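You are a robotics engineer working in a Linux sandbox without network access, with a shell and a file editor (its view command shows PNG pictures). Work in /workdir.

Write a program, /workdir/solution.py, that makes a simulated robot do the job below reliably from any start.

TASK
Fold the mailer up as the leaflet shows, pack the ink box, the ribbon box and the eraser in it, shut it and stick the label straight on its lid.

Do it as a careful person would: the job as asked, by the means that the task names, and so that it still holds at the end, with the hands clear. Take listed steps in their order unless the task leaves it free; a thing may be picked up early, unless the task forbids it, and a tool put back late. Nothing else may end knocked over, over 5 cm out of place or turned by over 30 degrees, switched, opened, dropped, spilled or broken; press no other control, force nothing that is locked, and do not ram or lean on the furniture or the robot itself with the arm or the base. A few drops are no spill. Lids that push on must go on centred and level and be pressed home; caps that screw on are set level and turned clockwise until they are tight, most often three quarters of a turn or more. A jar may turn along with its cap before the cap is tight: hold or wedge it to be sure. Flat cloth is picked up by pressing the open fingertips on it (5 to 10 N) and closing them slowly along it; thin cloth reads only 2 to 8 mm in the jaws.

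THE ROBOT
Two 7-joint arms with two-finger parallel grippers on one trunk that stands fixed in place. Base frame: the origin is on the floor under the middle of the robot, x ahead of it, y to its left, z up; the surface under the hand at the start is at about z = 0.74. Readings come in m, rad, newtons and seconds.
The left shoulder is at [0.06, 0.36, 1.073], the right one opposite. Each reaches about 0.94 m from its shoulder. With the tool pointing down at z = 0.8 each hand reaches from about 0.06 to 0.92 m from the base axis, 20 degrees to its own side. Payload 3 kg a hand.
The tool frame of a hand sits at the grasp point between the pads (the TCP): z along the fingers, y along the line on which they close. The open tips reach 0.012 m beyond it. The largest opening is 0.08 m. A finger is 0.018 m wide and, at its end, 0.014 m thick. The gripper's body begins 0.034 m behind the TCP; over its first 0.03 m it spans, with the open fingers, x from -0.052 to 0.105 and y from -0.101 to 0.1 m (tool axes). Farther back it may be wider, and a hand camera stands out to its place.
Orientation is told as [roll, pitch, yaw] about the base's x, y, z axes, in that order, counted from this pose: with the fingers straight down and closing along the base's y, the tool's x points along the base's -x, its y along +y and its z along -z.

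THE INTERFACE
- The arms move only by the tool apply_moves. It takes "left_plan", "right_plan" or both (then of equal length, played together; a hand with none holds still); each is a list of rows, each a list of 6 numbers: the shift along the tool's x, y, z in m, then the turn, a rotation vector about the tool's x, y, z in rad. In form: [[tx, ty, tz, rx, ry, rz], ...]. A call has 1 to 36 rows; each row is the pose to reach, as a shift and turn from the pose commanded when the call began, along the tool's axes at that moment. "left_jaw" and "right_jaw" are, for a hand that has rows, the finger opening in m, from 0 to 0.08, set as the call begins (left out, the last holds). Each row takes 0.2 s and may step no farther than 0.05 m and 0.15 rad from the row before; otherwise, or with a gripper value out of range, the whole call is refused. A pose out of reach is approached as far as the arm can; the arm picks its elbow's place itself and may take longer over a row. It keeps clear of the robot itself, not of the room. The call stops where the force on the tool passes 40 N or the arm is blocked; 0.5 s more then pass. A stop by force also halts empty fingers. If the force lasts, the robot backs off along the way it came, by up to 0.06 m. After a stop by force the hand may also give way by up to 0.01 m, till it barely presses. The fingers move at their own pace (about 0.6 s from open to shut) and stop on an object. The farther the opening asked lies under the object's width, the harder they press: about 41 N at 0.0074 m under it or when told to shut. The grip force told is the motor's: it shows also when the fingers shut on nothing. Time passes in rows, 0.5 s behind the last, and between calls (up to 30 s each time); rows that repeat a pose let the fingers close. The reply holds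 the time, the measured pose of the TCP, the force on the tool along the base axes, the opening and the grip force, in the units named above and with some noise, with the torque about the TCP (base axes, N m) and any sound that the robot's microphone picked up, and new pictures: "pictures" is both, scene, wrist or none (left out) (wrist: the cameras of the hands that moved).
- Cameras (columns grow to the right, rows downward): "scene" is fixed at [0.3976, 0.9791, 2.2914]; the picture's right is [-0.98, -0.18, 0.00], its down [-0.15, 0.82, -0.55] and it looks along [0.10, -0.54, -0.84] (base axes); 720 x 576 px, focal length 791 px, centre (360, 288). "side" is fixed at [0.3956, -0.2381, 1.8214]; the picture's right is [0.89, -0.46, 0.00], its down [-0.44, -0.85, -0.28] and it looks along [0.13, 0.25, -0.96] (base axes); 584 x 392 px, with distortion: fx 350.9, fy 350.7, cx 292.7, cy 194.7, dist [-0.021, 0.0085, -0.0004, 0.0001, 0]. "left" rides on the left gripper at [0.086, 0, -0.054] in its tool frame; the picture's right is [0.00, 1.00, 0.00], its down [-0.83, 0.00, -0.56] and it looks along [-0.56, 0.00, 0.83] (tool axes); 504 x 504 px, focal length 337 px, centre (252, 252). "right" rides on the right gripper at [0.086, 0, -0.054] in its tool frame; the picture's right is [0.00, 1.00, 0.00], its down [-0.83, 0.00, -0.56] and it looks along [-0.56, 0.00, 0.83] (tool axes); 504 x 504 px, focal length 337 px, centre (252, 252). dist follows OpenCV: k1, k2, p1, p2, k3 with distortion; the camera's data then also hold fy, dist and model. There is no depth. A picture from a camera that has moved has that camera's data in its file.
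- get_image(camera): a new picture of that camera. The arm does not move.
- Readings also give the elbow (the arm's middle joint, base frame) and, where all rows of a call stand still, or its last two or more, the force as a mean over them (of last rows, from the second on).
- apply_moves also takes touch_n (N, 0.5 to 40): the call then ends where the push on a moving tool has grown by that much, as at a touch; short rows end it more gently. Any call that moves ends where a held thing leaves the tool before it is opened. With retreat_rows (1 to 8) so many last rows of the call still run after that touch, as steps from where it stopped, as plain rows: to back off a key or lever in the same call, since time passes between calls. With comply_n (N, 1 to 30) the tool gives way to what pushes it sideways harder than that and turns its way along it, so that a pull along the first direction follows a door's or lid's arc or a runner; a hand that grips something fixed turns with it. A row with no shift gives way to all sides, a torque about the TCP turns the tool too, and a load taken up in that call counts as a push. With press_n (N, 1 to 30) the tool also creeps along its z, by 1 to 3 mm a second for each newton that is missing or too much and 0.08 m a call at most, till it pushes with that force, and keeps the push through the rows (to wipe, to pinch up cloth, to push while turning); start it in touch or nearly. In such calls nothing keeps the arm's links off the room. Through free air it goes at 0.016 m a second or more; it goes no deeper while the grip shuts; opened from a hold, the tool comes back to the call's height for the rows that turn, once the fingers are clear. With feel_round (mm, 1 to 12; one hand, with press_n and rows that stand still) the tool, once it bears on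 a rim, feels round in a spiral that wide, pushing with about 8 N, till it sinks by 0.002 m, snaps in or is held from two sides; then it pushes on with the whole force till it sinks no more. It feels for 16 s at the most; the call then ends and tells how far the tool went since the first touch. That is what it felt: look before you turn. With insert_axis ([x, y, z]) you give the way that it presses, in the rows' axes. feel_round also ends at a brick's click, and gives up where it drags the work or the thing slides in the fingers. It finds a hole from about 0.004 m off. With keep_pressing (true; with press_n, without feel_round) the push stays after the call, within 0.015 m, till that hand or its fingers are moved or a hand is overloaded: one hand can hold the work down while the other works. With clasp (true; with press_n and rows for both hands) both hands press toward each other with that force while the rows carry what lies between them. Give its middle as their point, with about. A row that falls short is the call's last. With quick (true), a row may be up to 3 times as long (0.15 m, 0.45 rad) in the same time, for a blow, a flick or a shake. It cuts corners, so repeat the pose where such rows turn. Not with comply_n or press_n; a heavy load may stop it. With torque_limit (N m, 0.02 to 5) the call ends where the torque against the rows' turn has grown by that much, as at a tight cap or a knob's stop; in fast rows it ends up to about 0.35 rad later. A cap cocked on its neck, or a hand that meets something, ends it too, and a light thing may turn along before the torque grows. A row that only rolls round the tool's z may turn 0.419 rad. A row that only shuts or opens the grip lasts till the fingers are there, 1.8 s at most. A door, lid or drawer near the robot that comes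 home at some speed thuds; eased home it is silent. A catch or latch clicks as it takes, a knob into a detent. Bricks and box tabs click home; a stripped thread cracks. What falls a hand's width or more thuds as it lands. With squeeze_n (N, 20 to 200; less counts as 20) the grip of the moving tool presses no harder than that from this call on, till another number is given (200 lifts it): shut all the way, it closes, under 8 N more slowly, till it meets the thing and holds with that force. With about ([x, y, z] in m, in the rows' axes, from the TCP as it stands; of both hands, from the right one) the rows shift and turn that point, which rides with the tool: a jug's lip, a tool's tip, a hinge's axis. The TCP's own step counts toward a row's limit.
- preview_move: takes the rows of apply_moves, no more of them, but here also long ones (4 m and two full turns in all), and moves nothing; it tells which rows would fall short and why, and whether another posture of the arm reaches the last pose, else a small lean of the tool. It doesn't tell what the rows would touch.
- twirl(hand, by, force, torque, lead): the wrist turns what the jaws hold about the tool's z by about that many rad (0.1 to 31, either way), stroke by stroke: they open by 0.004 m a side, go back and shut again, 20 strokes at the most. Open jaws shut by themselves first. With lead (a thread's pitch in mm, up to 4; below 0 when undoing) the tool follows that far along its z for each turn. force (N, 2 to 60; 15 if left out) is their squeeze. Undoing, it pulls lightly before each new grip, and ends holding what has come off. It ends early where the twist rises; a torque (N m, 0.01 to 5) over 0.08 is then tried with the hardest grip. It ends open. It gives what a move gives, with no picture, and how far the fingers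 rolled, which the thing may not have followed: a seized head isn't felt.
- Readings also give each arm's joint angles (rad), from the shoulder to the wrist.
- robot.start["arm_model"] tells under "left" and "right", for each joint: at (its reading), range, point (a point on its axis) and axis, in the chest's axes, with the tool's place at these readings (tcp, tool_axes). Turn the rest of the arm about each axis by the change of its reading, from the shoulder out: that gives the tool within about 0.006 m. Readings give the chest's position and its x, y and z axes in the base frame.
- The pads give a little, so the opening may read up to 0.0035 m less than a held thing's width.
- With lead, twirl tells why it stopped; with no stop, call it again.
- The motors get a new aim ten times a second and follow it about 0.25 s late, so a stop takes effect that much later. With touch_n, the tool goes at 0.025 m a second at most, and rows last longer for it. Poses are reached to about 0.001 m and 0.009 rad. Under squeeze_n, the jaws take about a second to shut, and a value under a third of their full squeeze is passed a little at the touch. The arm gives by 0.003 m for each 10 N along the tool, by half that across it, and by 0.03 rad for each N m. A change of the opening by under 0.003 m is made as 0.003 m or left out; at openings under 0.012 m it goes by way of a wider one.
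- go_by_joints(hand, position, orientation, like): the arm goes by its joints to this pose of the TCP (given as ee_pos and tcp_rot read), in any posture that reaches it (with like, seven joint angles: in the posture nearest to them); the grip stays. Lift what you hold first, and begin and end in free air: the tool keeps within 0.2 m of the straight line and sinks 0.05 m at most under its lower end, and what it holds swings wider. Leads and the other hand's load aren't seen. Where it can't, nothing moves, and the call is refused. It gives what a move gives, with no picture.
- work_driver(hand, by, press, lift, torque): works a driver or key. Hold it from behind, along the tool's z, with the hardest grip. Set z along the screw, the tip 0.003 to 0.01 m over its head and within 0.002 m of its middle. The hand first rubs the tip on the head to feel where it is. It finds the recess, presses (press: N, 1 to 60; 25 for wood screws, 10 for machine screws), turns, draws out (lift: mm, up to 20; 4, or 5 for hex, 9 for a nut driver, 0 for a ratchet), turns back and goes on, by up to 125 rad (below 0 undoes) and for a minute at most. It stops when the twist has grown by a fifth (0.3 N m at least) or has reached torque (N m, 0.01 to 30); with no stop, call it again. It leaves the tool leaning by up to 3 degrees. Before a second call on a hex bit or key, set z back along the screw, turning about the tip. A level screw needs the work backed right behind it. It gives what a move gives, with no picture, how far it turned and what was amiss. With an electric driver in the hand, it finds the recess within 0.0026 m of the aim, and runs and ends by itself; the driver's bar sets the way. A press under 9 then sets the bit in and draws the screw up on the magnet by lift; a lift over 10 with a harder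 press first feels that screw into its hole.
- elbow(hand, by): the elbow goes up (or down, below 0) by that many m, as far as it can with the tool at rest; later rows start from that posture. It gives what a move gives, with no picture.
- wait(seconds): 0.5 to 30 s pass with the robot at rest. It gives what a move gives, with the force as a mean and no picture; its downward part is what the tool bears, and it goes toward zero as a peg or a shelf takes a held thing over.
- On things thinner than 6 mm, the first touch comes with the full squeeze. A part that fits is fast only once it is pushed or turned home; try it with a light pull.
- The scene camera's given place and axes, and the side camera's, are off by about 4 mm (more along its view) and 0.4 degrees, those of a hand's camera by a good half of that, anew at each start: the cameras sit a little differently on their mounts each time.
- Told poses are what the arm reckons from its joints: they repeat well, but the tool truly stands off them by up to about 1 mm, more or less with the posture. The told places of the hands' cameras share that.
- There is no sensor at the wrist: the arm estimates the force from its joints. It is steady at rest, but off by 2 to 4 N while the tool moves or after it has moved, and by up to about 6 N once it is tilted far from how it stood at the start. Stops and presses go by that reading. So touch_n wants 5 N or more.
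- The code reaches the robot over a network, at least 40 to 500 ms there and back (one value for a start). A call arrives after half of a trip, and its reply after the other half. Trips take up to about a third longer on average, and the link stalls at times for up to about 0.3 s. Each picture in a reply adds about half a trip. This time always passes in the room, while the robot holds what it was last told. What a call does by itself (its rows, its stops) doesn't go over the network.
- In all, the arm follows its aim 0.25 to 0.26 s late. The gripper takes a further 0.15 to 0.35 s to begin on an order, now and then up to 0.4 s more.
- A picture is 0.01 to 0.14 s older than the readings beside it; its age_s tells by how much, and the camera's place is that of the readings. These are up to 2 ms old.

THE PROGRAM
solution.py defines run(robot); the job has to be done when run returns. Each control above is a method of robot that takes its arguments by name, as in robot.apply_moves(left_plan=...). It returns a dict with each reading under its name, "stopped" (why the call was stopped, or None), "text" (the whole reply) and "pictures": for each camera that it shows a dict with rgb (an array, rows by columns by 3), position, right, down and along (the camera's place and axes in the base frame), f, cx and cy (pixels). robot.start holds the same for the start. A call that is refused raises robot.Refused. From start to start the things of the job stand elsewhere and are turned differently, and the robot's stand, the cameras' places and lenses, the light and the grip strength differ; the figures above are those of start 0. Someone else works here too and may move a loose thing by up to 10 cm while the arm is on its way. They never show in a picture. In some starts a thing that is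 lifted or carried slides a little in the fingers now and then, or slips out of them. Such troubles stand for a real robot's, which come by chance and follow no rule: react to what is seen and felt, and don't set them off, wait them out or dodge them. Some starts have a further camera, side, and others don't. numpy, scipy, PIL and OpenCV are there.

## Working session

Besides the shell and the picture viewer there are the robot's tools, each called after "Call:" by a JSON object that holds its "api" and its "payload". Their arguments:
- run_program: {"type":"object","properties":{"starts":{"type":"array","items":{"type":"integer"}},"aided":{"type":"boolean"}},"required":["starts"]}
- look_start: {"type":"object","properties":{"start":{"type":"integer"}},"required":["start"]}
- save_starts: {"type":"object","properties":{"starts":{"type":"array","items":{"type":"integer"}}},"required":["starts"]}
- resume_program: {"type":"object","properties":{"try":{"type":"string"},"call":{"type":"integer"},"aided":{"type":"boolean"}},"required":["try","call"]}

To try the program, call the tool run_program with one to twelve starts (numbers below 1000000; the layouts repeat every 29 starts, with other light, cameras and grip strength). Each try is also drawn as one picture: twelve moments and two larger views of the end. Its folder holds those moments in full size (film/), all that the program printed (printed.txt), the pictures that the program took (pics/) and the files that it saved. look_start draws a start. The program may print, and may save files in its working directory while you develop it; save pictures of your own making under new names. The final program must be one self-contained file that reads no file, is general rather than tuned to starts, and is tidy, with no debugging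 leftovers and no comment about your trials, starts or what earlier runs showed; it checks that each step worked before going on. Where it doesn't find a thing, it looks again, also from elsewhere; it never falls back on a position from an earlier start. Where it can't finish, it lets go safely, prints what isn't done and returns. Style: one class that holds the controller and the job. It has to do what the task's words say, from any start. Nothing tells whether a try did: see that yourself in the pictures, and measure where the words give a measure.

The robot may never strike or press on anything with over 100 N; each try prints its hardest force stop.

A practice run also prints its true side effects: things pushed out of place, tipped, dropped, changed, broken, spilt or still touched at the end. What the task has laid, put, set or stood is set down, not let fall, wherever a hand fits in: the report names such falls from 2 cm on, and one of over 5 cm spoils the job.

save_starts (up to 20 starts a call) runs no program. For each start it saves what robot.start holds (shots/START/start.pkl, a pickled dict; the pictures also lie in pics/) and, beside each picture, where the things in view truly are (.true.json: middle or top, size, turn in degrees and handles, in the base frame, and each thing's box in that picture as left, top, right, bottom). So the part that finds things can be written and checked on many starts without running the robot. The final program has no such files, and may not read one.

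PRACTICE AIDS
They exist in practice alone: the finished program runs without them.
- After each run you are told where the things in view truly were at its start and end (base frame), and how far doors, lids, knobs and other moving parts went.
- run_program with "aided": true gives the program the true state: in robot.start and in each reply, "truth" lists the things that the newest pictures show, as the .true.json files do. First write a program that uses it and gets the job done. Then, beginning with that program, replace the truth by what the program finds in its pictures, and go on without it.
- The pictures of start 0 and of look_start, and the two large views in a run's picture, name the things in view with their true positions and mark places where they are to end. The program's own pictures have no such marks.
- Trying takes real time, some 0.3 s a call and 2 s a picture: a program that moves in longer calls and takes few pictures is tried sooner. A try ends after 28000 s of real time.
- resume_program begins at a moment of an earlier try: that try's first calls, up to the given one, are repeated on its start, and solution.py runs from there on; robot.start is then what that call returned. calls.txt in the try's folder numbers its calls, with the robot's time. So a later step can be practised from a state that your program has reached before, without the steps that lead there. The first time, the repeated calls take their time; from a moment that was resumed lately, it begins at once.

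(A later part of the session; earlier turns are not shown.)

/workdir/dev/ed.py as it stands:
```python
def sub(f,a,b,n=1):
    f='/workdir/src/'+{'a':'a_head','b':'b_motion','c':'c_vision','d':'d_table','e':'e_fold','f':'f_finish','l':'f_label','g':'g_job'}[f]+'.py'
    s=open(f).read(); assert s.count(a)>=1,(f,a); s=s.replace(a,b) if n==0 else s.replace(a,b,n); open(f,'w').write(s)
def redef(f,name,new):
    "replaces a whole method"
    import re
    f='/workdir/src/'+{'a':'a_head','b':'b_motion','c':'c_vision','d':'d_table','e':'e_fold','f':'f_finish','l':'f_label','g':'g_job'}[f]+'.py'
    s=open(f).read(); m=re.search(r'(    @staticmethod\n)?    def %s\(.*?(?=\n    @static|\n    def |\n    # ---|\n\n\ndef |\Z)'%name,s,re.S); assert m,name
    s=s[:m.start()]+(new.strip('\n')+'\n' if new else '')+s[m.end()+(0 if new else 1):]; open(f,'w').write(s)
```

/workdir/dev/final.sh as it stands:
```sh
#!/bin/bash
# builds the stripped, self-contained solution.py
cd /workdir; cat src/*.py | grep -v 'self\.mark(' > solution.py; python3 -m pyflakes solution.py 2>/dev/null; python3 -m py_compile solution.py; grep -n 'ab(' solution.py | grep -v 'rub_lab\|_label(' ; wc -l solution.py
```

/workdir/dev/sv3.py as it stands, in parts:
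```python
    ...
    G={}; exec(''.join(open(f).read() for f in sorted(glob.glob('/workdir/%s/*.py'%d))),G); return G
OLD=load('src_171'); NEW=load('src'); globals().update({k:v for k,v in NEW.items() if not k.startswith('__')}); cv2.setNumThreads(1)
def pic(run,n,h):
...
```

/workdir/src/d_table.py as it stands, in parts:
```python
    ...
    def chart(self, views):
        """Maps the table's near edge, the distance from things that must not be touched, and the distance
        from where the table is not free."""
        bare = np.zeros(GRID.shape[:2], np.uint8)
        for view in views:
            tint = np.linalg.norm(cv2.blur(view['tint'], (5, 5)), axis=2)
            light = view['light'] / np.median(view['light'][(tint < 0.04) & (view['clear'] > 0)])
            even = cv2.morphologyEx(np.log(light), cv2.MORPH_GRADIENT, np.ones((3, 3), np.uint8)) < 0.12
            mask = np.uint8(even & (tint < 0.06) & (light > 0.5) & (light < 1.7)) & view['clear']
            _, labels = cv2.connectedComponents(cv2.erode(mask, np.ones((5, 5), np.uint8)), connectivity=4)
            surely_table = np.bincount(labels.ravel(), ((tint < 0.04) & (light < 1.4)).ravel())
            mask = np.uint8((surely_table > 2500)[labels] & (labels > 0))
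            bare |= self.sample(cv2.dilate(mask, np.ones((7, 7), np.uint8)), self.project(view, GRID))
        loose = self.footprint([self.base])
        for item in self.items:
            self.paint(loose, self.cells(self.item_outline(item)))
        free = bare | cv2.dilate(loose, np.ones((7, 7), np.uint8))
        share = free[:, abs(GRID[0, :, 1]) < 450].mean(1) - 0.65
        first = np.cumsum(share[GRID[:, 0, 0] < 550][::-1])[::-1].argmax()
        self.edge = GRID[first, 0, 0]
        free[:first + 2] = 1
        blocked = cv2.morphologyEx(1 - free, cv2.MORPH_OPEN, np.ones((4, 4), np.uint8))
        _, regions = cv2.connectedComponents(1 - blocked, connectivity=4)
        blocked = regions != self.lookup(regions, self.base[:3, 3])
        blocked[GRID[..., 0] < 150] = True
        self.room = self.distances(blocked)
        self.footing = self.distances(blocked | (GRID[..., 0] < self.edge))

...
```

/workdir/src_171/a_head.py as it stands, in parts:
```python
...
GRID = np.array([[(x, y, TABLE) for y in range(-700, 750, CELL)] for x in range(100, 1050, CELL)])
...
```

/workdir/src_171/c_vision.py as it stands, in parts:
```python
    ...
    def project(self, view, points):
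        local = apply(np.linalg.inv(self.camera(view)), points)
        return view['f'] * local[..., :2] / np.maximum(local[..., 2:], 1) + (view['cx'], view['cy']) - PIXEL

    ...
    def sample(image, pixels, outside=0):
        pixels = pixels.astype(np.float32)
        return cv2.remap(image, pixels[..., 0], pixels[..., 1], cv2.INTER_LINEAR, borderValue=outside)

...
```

View /workdir/tmp/a.png

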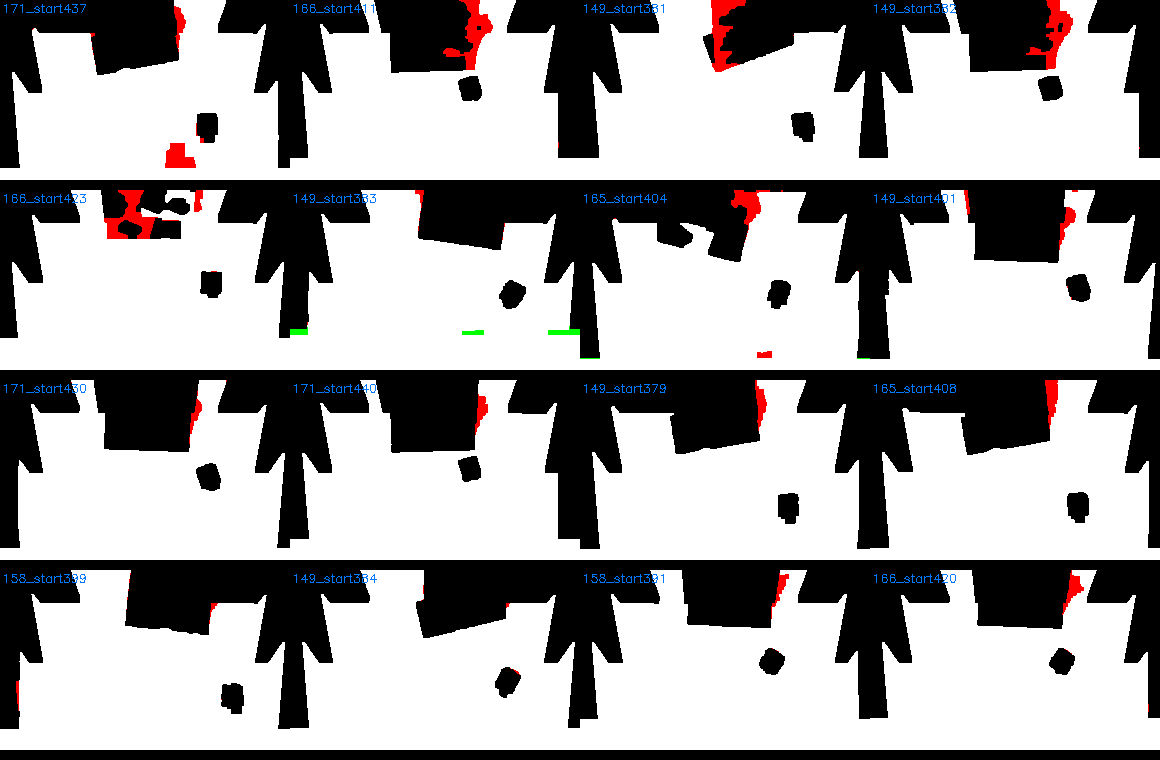

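```bash
cd /workdir; cp src_171/d_table.py src/d_table.py; cd dev; cat > e1.py <<'E'
from ed import *
sub('d','''        from where the table is not free."""
        bare = np.zeros(GRID.shape[:2], np.uint8)
''','''        from where the table is not free. A patch of another shade without edges is only the light, not a thing."""
        bare, seen, edged = np.zeros((3, *GRID.shape[:2]), np.uint8)
''')
sub('d','''            bare |= self.sample(cv2.dilate(mask, np.ones((7, 7), np.uint8)), self.project(view, GRID))
''','''            pixels = self.project(view, GRID)
            bare |= self.sample(cv2.dilate(mask, np.ones((7, 7), np.uint8)), pixels)
            seen |= self.sample(view['clear'], pixels)
            edged |= self.sample(view['clear'] & ~even, pixels)
''')
sub('d','''        _, regions = cv2.connectedComponents(1 - blocked, connectivity=4)
''','''        _, patches = cv2.connectedComponents(blocked)
        blocked &= (np.bincount(patches.ravel(), (edged | 1 - seen).ravel() - 0.1) > 0)[patches]
        _, regions = cv2.connectedComponents(1 - blocked, connectivity=4)
''')
E
python3 e1.py; cd ..; export OMP_NUM_THREADS=1; python3 dev/sv3.py; mkdir -p src_dbg; cp src/*.py src_dbg/; sed -i 's/^        _, patches = cv2.connectedComponents(blocked)/&; self.shares=[(int((patches==k).sum()),round(float((edged|1-seen)[patches==k].mean()),2)) for k in range(1,patches.max()+1)]; open("\/workdir\/tmp\/shares.txt","a").write("".join("%.2f %d\\n"%(b,a) for a,b in self.shares))/' src_dbg/d_table.py; rm -f tmp/shares.txt; cp tmp/a.png tmp/b.png; sed "s/load('src');/load('src_dbg');/" dev/sv3.py > tmp/sv3d.py; python3 tmp/sv3d.py > /dev/null; sort -n tmp/shares.txt | head -24 | tr '\n' ';'; wc -l tmp/shares.txt; python3 dev/sv410.py 171_start437 $(cat tmp/pairs.txt) | sed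 's/\.0//g; s/\. / /g' | cut -c1-85
```

```text
171_start437 2 563 edge 195.0 195.0 [385. 125.] [360.  85.]
60 [563, 93, 0, 0, 0, 0, 0, 0, 0, 0, 0, 0, 0, 0, 0, 0, 0, 0, 0, 0, 0, 0, 0, 0, 0, 0, 0, 0, 0, 0, 0, 0, 0, 0, 0, 0, 0, 0, 0, 0, 0, 0, 0, 0, 0, 0, 0, 0, 0, 0, 0, 0, 0, 0, 0, 0, 0, 0, 0, 0]
0.00 563;0.00 93;0.20 167;0.33 2806;0.34 3032;0.35 3627;0.36 3724;0.36 4242;0.37 4137;0.37 4171;0.37 5083;0.38 3094;0.38 3892;0.38 3965;0.39 4615;0.39 4631;0.40 2748;0.40 2819;0.40 4887;0.40 5514;0.41 5297;0.42 5044;0.43 3455;0.43 4934;207 tmp/shares.txt
('006', '012') [477  49.] 28 edge 195 goal [360  85 -90.] fresh [360  85 -90.] {'i': 
('052', '060') [477  49.] 28 edge 195 goal [360  85 -90.] fresh [360  85 -90.] {'i': 
('082', '089') [477  50.] 28 edge 195 goal [365 125 -90.] fresh [365 125 -90.] {'i': 
('114', '120') [415 114.] -16 edge 195 goal [365 125 -90.] fresh [355 120 -90.] {'i':
('153', '158') [415 114.] -16 edge 195 goal [365 125 -90.] fresh [355 125 -90.] {'i':
('179', '185') [386 146.] -81 edge 195 goal [365 125 -90.] fresh [360  85 -90.] {'i':
('205', '210') [385 162.] -90 edge 195 goal [365 125 -90.] fresh [360  85 -90.] {'i':
('229', '235') [384 146.] -90 edge 195 goal [365 125 -90.] fresh [355 120 -90.] {'i':
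('254', '260') [386 147.] -90 edge 195 goal [365 125 -90.] fresh [360  85 -90.] {'i':
('278', '284') [385 146.] -90 edge 195 goal [365 125 -90.] fresh [355 110 -90.] {'i':
('303', '310') [386 147.] -90 edge 195 goal [365 125 -90.] fresh [360  85 -90.] {'i':
('329', '334') [386 147.] -90 edge 195 goal [365 125 -90.] fresh [360  85 -90.] {'i':
('353', '359') [386 147.] -91 edge 195 goal [365 125 -90.] fresh [360  85 -90.] {'i':
('377', '382') [385 146.] -90 edge 195 goal [365 125 -90.] fresh [360 125 -90.] {'i':
```

```bash
cd /workdir; python3 dev/chk.py 171; diff <(cat src_171/*.py) <(cat src/*.py); grep -n "def make_room" -A70 src/d_table.py | head -150
```

```text
628,629c628,629
<         from where the table is not free."""
<         bare = np.zeros(GRID.shape[:2], np.uint8)
---
>         from where the table is not free. A patch of another shade without edges is only the light, not a thing."""
>         bare, seen, edged = np.zeros((3, *GRID.shape[:2]), np.uint8)
638c638,641
<             bare |= self.sample(cv2.dilate(mask, np.ones((7, 7), np.uint8)), self.project(view, GRID))
---
>             pixels = self.project(view, GRID)
>             bare |= self.sample(cv2.dilate(mask, np.ones((7, 7), np.uint8)), pixels)
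>             seen |= self.sample(view['clear'], pixels)
>             edged |= self.sample(view['clear'] & ~even, pixels)
647a651,652
>         _, patches = cv2.connectedComponents(blocked)
>         blocked &= (np.bincount(patches.ravel(), (edged | 1 - seen).ravel() - 0.1) > 0)[patches]
352:    def make_room(self):
353-        """Clears the items away and brings the blank to the place for folding."""
354-        goal = None
355-        for _ in range(14):
356-            self.persist(self.survey)
357-            goal = self.work_place(goal)
358-            arrived = abs(self.base[:2, 3] - goal[:2]).max() < 10 and abs(wrap(heading(self.base) - goal[2])) < 3
359-            route = self.route(goal)
360-            swept = self.swept(route)
361-            margin = 0 if arrived else 12
362-            crowding = [item for item in ITEMS if self.lookup(swept, self.item_outline(item)).min() < margin]
363-            if arrived and not crowding:
364-                return
365-            for item in crowding:
366-                self.attempt(lambda: self.park(item, swept))
367-            if not crowding:
368-                self.attempt(lambda: self.slide_blank(route))
369-        raise RuntimeError('the blank could not be brought to a clear place')
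370-
```

View /workdir/tmp/a.png

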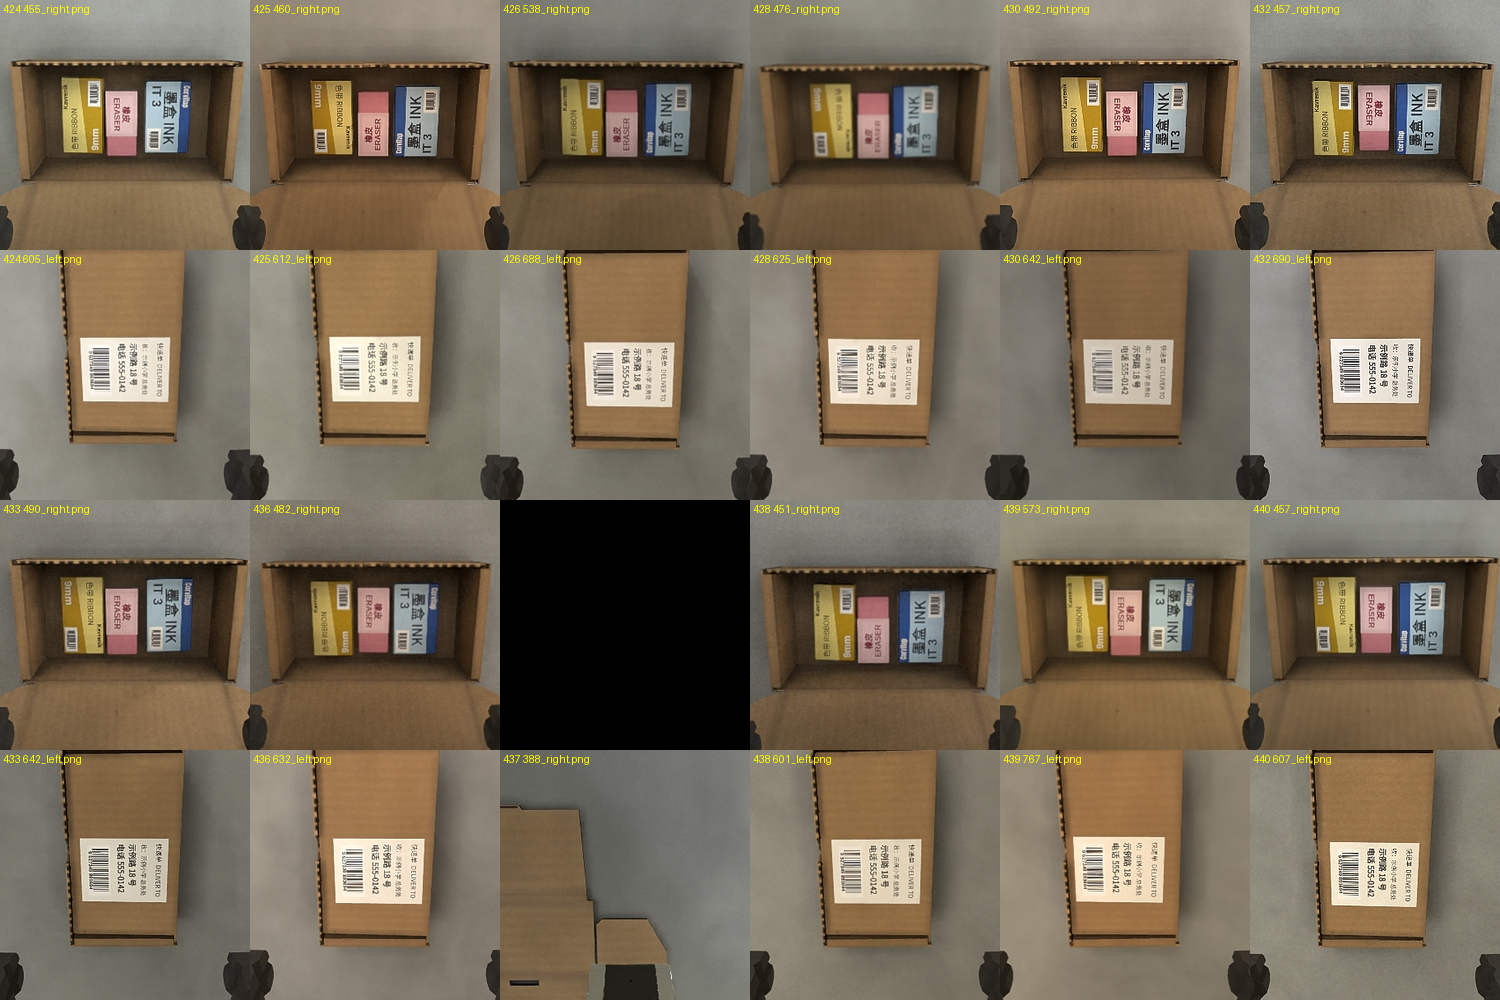

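```bash
cd /workdir; cat src/d_table.py
```

```text
    # ---------------------------------------------------------------- the table

    @staticmethod
    def cells(points):
        """The map's column and row at these points."""
        return (np.asarray(points)[..., 1::-1] - GRID[0, 0, 1::-1]) / CELL

    def lookup(self, chart, points):
        column, row = np.moveaxis(np.round(self.cells(points)).astype(int), -1, 0)
        return chart[row.clip(0, chart.shape[0] - 1), column.clip(0, chart.shape[1] - 1)]

    @staticmethod
    def distances(mask):
        """The distance of each cell from the mask, negative inside it."""
        mask = np.uint8(mask)
        return CELL * (cv2.distanceTransform(1 - mask, cv2.DIST_L2, 5) - cv2.distanceTransform(mask, cv2.DIST_L2, 5))

    def footprint(self, places):
        """The cells that the flat blank covers in any of these frames."""
        mask = np.zeros(GRID.shape[:2], np.uint8)
        for place in places:
            for name in PANELS:
                self.paint(mask, self.cells(self.panel_corners({name: place}, name, 0)))
        return mask

    def item_outline(self, item):
        length, width, _ = ITEMS[item]
        return apply(self.items[item],
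                     corners(np.linspace(-length, length, 5) / 2, np.linspace(-width, width, 3) / 2, [0]))

    def overview(self, shift=0):
        """Views of the whole table from above."""
        views = []
        for x, y, lean in ((400, 280, -28), (540, 150, -20)):
            for name in self.in_turn(shift):
                self.travel(name, pose([x, shift - y * SIGN[name], 1250], hand(180, lean), CAMERA), jaw=80)
            views += self.look()
        return views

    def find_blank(self, views):
        """Locates the flat blank anywhere on the table."""
        pixels = [self.project(view, GRID) for view in views]
        seen = sum(self.sample(view['clear'], at) for view, at in zip(views, pixels))
        card = sum(self.sample((2 * view['card'] - 1) * view['clear'], at) for view, at in zip(views, pixels))
        card = (card / np.maximum(seen, 1)).astype(np.float32)
        best, middle = -np.inf, 56
        for yaw in range(0, 360, 4):
            template = self.footprint([flat(*GRID[middle, middle, :2], yaw)])[:2 * middle + 1, :2 * middle + 1]
            score = cv2.filter2D(card, -1, template / template.sum(), borderType=cv2.BORDER_CONSTANT)
            if score.max() > best:
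                best, self.base = score.max(), flat(*GRID.reshape(-1, 3)[score.argmax(), :2], yaw)
        if best < 0.5:
            return False
        for name in HANDS:
            own = [view for view in views if view['hand'] == name]
            frames = self.panel_frames(self.base, self.angle)
            tints = np.concatenate([view['tint'][cv2.erode(self.silhouette(view, frames) & view['clear'],
                                                           np.ones((15, 15), np.uint8)) > 0] for view in own])
            if len(tints) > 500:
                self.brown[name] = np.median(tints, axis=0)
            for view in own:
                view['card'] = self.cardness(view)
        self.fit(views, windows=(12, 12, 8, 8))
        return True

    def chart(self, views):
        """Maps the table's near edge, the distance from things that must not be touched, and the distance
        from where the table is not free. A patch of another shade without edges is only the light, not a thing."""
        bare, seen, edged = np.zeros((3, *GRID.shape[:2]), np.uint8)
        for view in views:
            neutral = np.linalg.norm(cv2.blur(view['tint'], (5, 5)), axis=2) < 0.04
            light = view['light'] / np.median(view['light'][neutral & (view['clear'] > 0)])
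            even = cv2.morphologyEx(np.log(light), cv2.MORPH_GRADIENT, np.ones((3, 3), np.uint8)) < 0.12
            mask = np.uint8(neutral & even & (light > 0.5) & (light < 1.4)) & view['clear']
            _, labels, stats, _ = cv2.connectedComponentsWithStats(cv2.erode(mask, np.ones((5, 5), np.uint8)),
                                                                   connectivity=4)
            mask = np.uint8((stats[:, cv2.CC_STAT_AREA] > 2500)[labels] & (labels > 0))
            pixels = self.project(view, GRID)
            bare |= self.sample(cv2.dilate(mask, np.ones((7, 7), np.uint8)), pixels)
            seen |= self.sample(view['clear'], pixels)
            edged |= self.sample(view['clear'] & ~even, pixels)
        loose = self.footprint([self.base])
        for item in self.items:
            self.paint(loose, self.cells(self.item_outline(item)))
        free = bare | cv2.dilate(loose, np.ones((7, 7), np.uint8))
        share = free[:, abs(GRID[0, :, 1]) < 450].mean(1) - 0.65
        first = np.cumsum(share[GRID[:, 0, 0] < 550][::-1])[::-1].argmax()
        self.edge = GRID[first, 0, 0]
        free[:first + 2] = 1
        blocked = cv2.morphologyEx(1 - free, cv2.MORPH_OPEN, np.ones((4, 4), np.uint8))
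        _, patches = cv2.connectedComponents(blocked)
        blocked &= (np.bincount(patches.ravel(), (edged | 1 - seen).ravel() - 0.1) > 0)[patches]
        _, regions = cv2.connectedComponents(1 - blocked, connectivity=4)
        blocked = regions != self.lookup(regions, self.base[:3, 3])
        blocked[GRID[..., 0] < 150] = True
        self.room = self.distances(blocked)
        self.footing = self.distances(blocked | (GRID[..., 0] < self.edge))

    def survey(self):
        """Finds the flat blank, the items and the free table; looks from elsewhere if one is missing."""
        for shift in (0, 90, -90):
            views = self.overview(shift)
            found = {item: self.find_item(views, item) for item in ITEMS}
            if self.find_blank(views) and all(place is not None for place in found.values()):
                self.items, self.label = found, self.spot_label(views)
                return self.chart(views)
        raise RuntimeError('the blank and the three items were not all found')

    def rim(self, places):
        """Points along the flat blank's edge for each of the places (x, y, yaw)."""
        contour = max(cv2.findContours(self.footprint([flat(500, 0, 0)]), cv2.RETR_EXTERNAL, cv2.CHAIN_APPROX_NONE)[0],
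                      key=len)[::3, 0]
        return self.spread(GRID[contour[:, 1], contour[:, 0], :2] - (500, 0), places)

    @staticmethod
    def spread(points, places):
        """The mailer's points (x, y) in the world for each of the places (x, y, yaw)."""
        x, y, yaw = np.moveaxis(np.asarray(places, float)[..., None], -2, 0)
        u, v = np.transpose(points)
        return np.stack([x + u * cos(yaw) - v * sin(yaw), y + u * sin(yaw) + v * cos(yaw)], -1)

    def work_place(self, former):
        """Where to fold: lid away from the robot, the hands' sweep clear, the front wall on the table, and not so near
        the left shoulder that the arms would meet. The `former` choice holds unless a distant one is much better."""
        places = corners(np.arange(330, 600, 5), np.arange(-40, 180, 5), [-90])
        places = places[places[:, 0] - places[:, 1] >= 230]
        zone = np.array(WORK_ZONE + [(-x, y) for x, y in WORK_ZONE[::-1]])
        zone = np.linspace(zone, np.roll(zone, 1, 0), 12).reshape(-1, 2)
        zone = np.r_[zone, 0.8 * zone, 0.6 * zone]
        clearance = self.lookup(self.room, self.spread(zone, places)).min(1)
        cost = (np.maximum(15 - clearance, 0) / 2) ** 2 + (np.maximum(self.edge + 140 - places[:, 0], 0) / 3) ** 2
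        cost += (((places[:, :2] - (470, 20)) / (25, 40)) ** 2).sum(1)
        best = places[np.where((places == former).all(1), cost / 2 - 8, cost).argmin()].astype(float)
        return best if former is None or abs(best - former).max() > 30 else former

    def route(self, goal):
        """Places that take the blank to the goal: slide, turn about its middle, slide."""
        middle = [(0, 45)]
        start = np.array([*self.base[:2, 3], heading(self.base)])
        ends = self.spread(middle, [start, goal])[:, 0]
        pivots = np.r_[ends, corners(np.arange(self.edge + 90, 720, 20), np.arange(-160, 280, 20))]
        short = wrap(goal[2] - start[2])
        best, lowest = None, np.inf
        for turn in (short, short - 360 * np.sign(short)):
            steps = np.linspace(0, 1, 2 + int(abs(turn) / 5))
            yaws = start[2] + turn * np.r_[np.zeros(12), steps, np.ones(12)]
            centres = np.concatenate([np.linspace(ends[0], pivots, 12, endpoint=False), [pivots] * len(steps),
                                      np.linspace(pivots, ends[1], 13)[1:]]).swapaxes(0, 1)
            routes = np.dstack([centres - self.spread(middle, np.c_[0 * yaws, 0 * yaws, yaws])[:, 0],
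                                np.broadcast_to(yaws, centres.shape[:2])])
            clearance = self.lookup(self.room, self.rim(routes)).min(2)
            cost = (np.maximum(25 - clearance, 0) ** 2).sum(1) + 2 * abs(turn)
            cost += np.linalg.norm(np.diff(centres, axis=1), axis=2).sum(1)
            if cost.min() < lowest:
                best, lowest = routes[cost.argmin()], cost.min()
        moving = np.r_[True, abs(np.diff(best, axis=0)).max(1) > 1e-6]
        return best[moving]

    def swept(self, route):
        """The distance from all that the blank and the fingers will pass over or that the lid will screen off."""
        mask = self.footprint([flat(*place) for place in route])
        for zone in (LOW_ZONE, BEHIND_LID):
            self.paint(mask, self.cells(self.spread(zone + [(-x, y) for x, y in zone], route[-1])))
        return self.distances(mask)

    def comfort(self, name, target):
        """How far (mm or degrees) a pose with the fingers about down is from the limits of reach and of the wrist."""
        offset = (apply(target, (0, 0, -WRIST)) - SHOULDER[name])[:2]
        twist = self.twist(name, target) + SIGN[name] * np.degrees(np.arctan2(offset[1], offset[0]))
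        return min(795 - np.linalg.norm(offset), self.wrist_room(name, raised(target, 25)), 290 - twist, twist)

    def clearance(self, target):
        """How far the hand's outline is from things that must not be touched; the tray is one, once it stands."""
        outline = apply(target, HAND_OUTLINE)
        beyond = abs(apply(np.linalg.inv(self.base), outline)[:, :2] - (0, 35)) - (115, 90)
        return min(self.lookup(self.room, outline).min(), beyond.max(1).min() if self.angle['back'] > 45 else np.inf)

    def pins(self, route):
        """Fingertip poses in two opposite corners between ear and side flap, and how many places of the route
        they can take the blank through."""
        frames = [flat(*place) for place in route]
        options = []
        for across, along in ((1, 1), (1, -1), (-1, 1), (-1, -1)):
            choices = {}
            for name in HANDS:
                corner = SIGN[name] * np.array([across, along, 0])
                choices[name] = []
                for azimuth, lean in corners((0, 90, 180, 270), (0, 20)):
                    half = np.array([14, 9, 0] if azimuth % 180 else [9, 14, 0])
                    notch = pose(corner * (137, 53.5, 0) + (0, 0, 1.9), rot('y', -corner[0] * lean))
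                    pin = notch @ pose(corner * half, hand(azimuth))
                    path = [frame @ pin for frame in frames]
                    margins = [min(self.clearance(target), self.comfort(name, target),
                                   -SIGN[name] * (target[1, 3] - frame[1, 3]) - 20)
                               for target, frame in zip(path, frames)]
                    margins = np.minimum.accumulate(margins)
                    jumps = abs(np.diff([self.twist(name, target) for target in path],
                                        prepend=self.twist(name, path[0])))
                    margins[np.cumsum(jumps > 90) > 0] = -1
                    choices[name].append((margins, lean, pin, corner))
            for left in choices['left']:
                for right in choices['right']:
                    count = int((np.minimum(left[0], right[0]) > 0).sum())
                    ease = min(left[0][max(count - 1, 0)], 40) + min(right[0][max(count - 1, 0)], 40)
                    strain = sum(abs(self.twist(name, frames[count // 2] @ pin) - 150) / 200 + lean
                                 for name, (_, lean, pin, _) in zip(HANDS, (left, right)))
                    options.append((count + ease / 10 - strain, count, {'left': left[2:], 'right': right[2:]}))
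        return max((option for option in options if option[1] > 1), key=lambda option: option[0],
                   default=(0, 0, None))[1:]

    def slide_blank(self, route):
        """Cages the blank between two shut fingertips and takes it along the route as far as the arms allow."""
        count, pins = self.pins(route)
        if not count:
            raise RuntimeError('no room to take hold of the blank')
        outside = {name: pose(corner * 9) @ pin for name, (pin, corner) in pins.items()}
        for name in HANDS:
            self.travel(name, self.base @ raised(outside[name], 90), jaw=0)
        expected = self.base
        if self.fit(self.look(), calibrate=True) < 0.5 or np.linalg.norm((self.base - expected)[:2, 3]) > 15:
            return
        self.settle({name: self.base @ raised(outside[name], 6) for name in HANDS})
        self.move({name: [self.base @ outside[name]] for name in HANDS}, step=1)
        self.move({name: [self.base @ pin] for name, (pin, _) in pins.items()}, step=4)
        frames = [flat(*place) for place in route[1:count]]
        self.move({name: [frame @ pin for frame in frames] for name, (pin, _) in pins.items()}, step=12, turn=3, rest=2)
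        self.move({name: [frames[-1] @ outside[name], frames[-1] @ raised(outside[name], 10)]
                   for name in HANDS}, step=6)

    # ---------------------------------------------------------------- the items

    def grip_pose(self, name, item, place, anyhow=False):
        """The roomiest way to take the item, were it in this place: the margin, the pose and the span in the jaws.
        For packing it is taken upright by its width; `anyhow`, the eraser may be taken from any side and aslant."""
        length, width, _ = ITEMS[item]
        others = [self.item_outline(other) for other in self.items if other != item]
        ways, options = [(azimuth, 0, shift) for azimuth in (0, 180) for shift in (0, 12)], []
        if anyhow and item == 'eraser':
            ways += [(azimuth, lean, 0) for azimuth in (0, 180, 90, 270) for lean in (0, 20, 30)]
        for azimuth, lean, shift in ways:
            span = length if azimuth % 180 else width
            target = place @ pose([0, 0, 6 + lean / 12], hand(azimuth, -lean), (-shift, 0, 0))
            fingers = apply(target, corners((-9, 9), np.array([-1, 1]) * (min(span + 22, 80) / 2 + 14), [0]))
            gap = min(np.linalg.norm((fingers[:, None] - other)[..., :2], axis=2).min() for other in others)
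            margin = min(self.clearance(target), self.clearance(target @ pose([0, 0, -3 * lean])),
                         self.comfort(name, target), gap - 8, 20)
            cost = shift / 3 + lean / 2 + 6 * (span == length) + abs(self.twist(name, target) - 150) / 60
            options.append((margin - cost + 30 * (margin >= 3), margin, target, span))
        return max(options, key=lambda option: option[0])[1:]

    def leeway(self, name, item, start, bearing, distance):
        """The margin that a hand has as it shifts the item this way from the pose `start`, and then in taking it."""
        place, there = self.items[item], pose([*polar(distance, bearing), 0])
        others = np.array([self.items[other][:2, 3] for other in self.items if other != item])
        return min(self.grip_pose(name, item, there @ place)[0], self.lookup(self.footing, (there @ place)[:3, 3]) - 45,
                   *(min(self.comfort(name, end), self.lookup(self.room, apply(end, HAND_OUTLINE)).min())
                     for end in (start, there @ start)),
                   np.linalg.norm(others - place[:2, 3] - polar(distance + 40, bearing), axis=1).min() - 90)

    def drag(self, name, item):
        """Draws an item that can't be gripped where it lies to where it can, with the shut fingertips on its top."""
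        place, options = self.items[item], []
        for bearing, distance, azimuth, lean in corners(*SHIFTS, (90, 180, 270), (20, 30)):
            way = np.array([cos(bearing), sin(bearing), 0])
            turn = rot('z', bearing) @ rot('y', lean) @ hand(azimuth - bearing)
            top = pose(place[:3, 3] - 11 * way + (0, 0, ITEMS[item][2] + 4), turn)
            low = min(apply(top, HAND_OUTLINE)[:, 2].min() - TABLE - 20, 0)
            cost = (distance + abs(azimuth - 180) + lean) / 10 - low
            options.append((self.leeway(name, item, top, bearing, distance) - cost, top, pose(distance * way)))
        _, top, there = max(options, key=lambda option: option[0])
        self.travel(name, raised(top, 12), height=210, jaw=0)
        self.lead('right')
        self.feel(name, (0, 0, -1), 7, first=11, stiffness=2.5, limit=25)
        self.move({name: [there @ self.aim[name]]}, step=6, rest=2)
        self.lift(name, 70)
        self.items[item] = there @ place

    def shift(self, name, item):
        """Takes an item as it can be taken and sets it down nearby, where it can be taken for packing."""
        grip, options = self.pick(name, item, anyhow=True), []
        if grip is not None:
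            for bearing, distance in corners(*SHIFTS):
                there = pose([*polar(distance, bearing), 0]) @ self.aim[name]
                margin = min(self.grip_pose(name, item, there @ np.linalg.inv(grip))[0], self.clearance(there))
                options.append((margin + self.leeway(name, item, self.aim[name], bearing, distance) - distance / 10,
                                there))
            self.set_down(name, item, grip, max(options, key=lambda option: option[0])[1], 12)
        self.let_go(name)

    def set_down(self, name, item, grip, there, lift):
        self.glide(name, [raised(self.aim[name], lift), raised(there, lift), raised(there, 8)], step=20)
        self.move({name: [raised(there, 0.5)]}, step=3, touch_n=6)
        self.items[item] = there @ np.linalg.inv(grip)

    def pick(self, name, item, anyhow=False):
        """Takes the item from the table. Returns the hand's pose in the item's frame, or None if it wasn't caught."""
        for _ in range(4):
            if self.grip_pose(name, item, self.items[item], anyhow=True)[0] < 3:
                self.drag(name, item)
            elif self.grip_pose(name, item, self.items[item], anyhow)[0] < 3:
                self.shift(name, item)
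            _, target, _ = self.grip_pose(name, item, self.items[item], anyhow)
            self.travel(name, raised(target, 85), height=210 if self.angle['back'] > 45 else 110, jaw=80)
            expected, found = self.items[item], self.find_item(self.look([name]), item)
            if found is None:
                return None
            self.items[item] = found
            if np.linalg.norm((found - expected)[:2, 3]) < 20:
                break
        _, target, span = self.grip_pose(name, item, self.items[item], anyhow)
        if abs(wrap(heading(target) - heading(self.aim[name]))) > 20:
            self.travel(name, raised(target, 85))
        self.settle({name: raised(target, 25)}, jaw=min(span + 22, 80))
        if self.move({name: [target]}, step=5, touch_n=7) and self.aim[name][2, 3] > TABLE + 12:
            return None
        self.move({name: [target]}, rest=5, jaw=0)
        return np.linalg.inv(self.items[item]) @ target if self.holds(name, span) else None

    def holds(self, name, span):
        return abs(1000 * self.reading[name + '_opening'] - span) < 7

    def let_go(self, name, play=12):
        """Opens the jaws a little, draws the fingers out along their length and lifts the hand."""
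        self.move({name: [self.aim[name]]}, rest=4, jaw=min(round(1000 * self.reading[name + '_opening']) + play, 80))
        clear = self.aim[name] @ pose([0, 0, -50])
        self.glide(name, [clear, at_least(clear, self.aim[name][2, 3] - TABLE + 70)], step=20)

    def park(self, item, swept):
        """Sets an item down where nothing will pass."""
        name = self.packer(item)
        self.withdraw(PARTNER[name])
        grip = self.pick(name, item, anyhow=True)
        if grip is not None:
            here = self.aim[name]
            spots = GRID[::2, ::2].reshape(-1, 3)
            radius = np.linalg.norm(spots[:, :2] - SHOULDER[name][:2], axis=1)
            cost = np.linalg.norm(spots[:, :2] - here[:2, 3], axis=1) + 2 * np.maximum(abs(radius - 500) - 130, 0)
            sides = self.item_outline(item) - here[:3, 3]
            cost += 40 * np.maximum(28 - self.lookup(swept, spots[:, None] + sides).min(1), 0)
            cost += 40 * np.maximum(65 - self.lookup(self.footing, spots), 0)
            for other in self.items.keys() - {item}:
                cost += 40 * np.maximum(105 - np.linalg.norm(spots[:, :2] - self.items[other][:2, 3], axis=1), 0)
            outline = apply(here, HAND_OUTLINE) - here[:3, 3]
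            cost += 20 * np.maximum(20 - self.lookup(self.room, spots[:, None] + outline).min(1), 0)
            ways = np.linspace(here[:3, 3], spots, 10)[1:, :, None]
            blocked = self.lookup(self.room, ways + outline).min((0, 2)) < 0
            best = (cost + 150 * blocked).argmin()
            there = pose([*spots[best, :2], here[2, 3]], here[:3, :3])
            self.set_down(name, item, grip, there, 90 if blocked[best] else 26)
        self.let_go(name)

    def make_room(self):
        """Clears the items away and brings the blank to the place for folding."""
        goal = None
        for _ in range(14):
            self.persist(self.survey)
            goal = self.work_place(goal)
            arrived = abs(self.base[:2, 3] - goal[:2]).max() < 10 and abs(wrap(heading(self.base) - goal[2])) < 3
            route = self.route(goal)
            swept = self.swept(route)
            margin = 0 if arrived else 12
            crowding = [item for item in ITEMS if self.lookup(swept, self.item_outline(item)).min() < margin]
            if arrived and not crowding:
                return
            for item in crowding:
                self.attempt(lambda: self.park(item, swept))
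            if not crowding:
                self.attempt(lambda: self.slide_blank(route))
        raise RuntimeError('the blank could not be brought to a clear place')
```

```bash
cd /workdir/dev; cat > e1.py <<'EOF'
from ed import *
sub('d', '''        """Clears the items away and brings the blank to the place for folding."""
        goal = None
        for _ in range(14):
''', '''        """Clears the items away and brings the blank to the place for folding, or near it if it will go no farther."""
        goal = None
        for slack in [10] * 10 + [25] * 4:
''')
sub('d', "abs(self.base[:2, 3] - goal[:2]).max() < 10 and", "abs(self.base[:2, 3] - goal[:2]).max() < slack and")
EOF
python3 e1.py; cd ..; dev/final.sh; awk 'length>120' solution.py; python3 -m py_compile solution.py && echo ok; diff dev/final_171.py solution.py; cp solution.py dev/final_172.py; rm -rf src_172; cp -r src src_172; wc -l solution.py
```

```text
1802 solution.py
ok
628,629c628,629
<         from where the table is not free."""
<         bare = np.zeros(GRID.shape[:2], np.uint8)
---
>         from where the table is not free. A patch of another shade without edges is only the light, not a thing."""
>         bare, seen, edged = np.zeros((3, *GRID.shape[:2]), np.uint8)
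638c638,641
<             bare |= self.sample(cv2.dilate(mask, np.ones((7, 7), np.uint8)), self.project(view, GRID))
---
>             pixels = self.project(view, GRID)
>             bare |= self.sample(cv2.dilate(mask, np.ones((7, 7), np.uint8)), pixels)
>             seen |= self.sample(view['clear'], pixels)
>             edged |= self.sample(view['clear'] & ~even, pixels)
647a651,652
>         _, patches = cv2.connectedComponents(blocked)
>         blocked &= (np.bincount(patches.ravel(), (edged | 1 - seen).ravel() - 0.1) > 0)[patches]
908c913
<         """Clears the items away and brings the blank to the place for folding."""
---
>         """Clears the items away and brings the blank to the place for folding, or near it if it will go no farther."""
910c915
<         for _ in range(14):
---
>         for slack in [10] * 10 + [25] * 4:
913c918
<             arrived = abs(self.base[:2, 3] - goal[:2]).max() < 10 and abs(wrap(heading(self.base) - goal[2])) < 3
---
>             arrived = abs(self.base[:2, 3] - goal[:2]).max() < slack and abs(wrap(heading(self.base) - goal[2])) < 3
1802 solution.py
```

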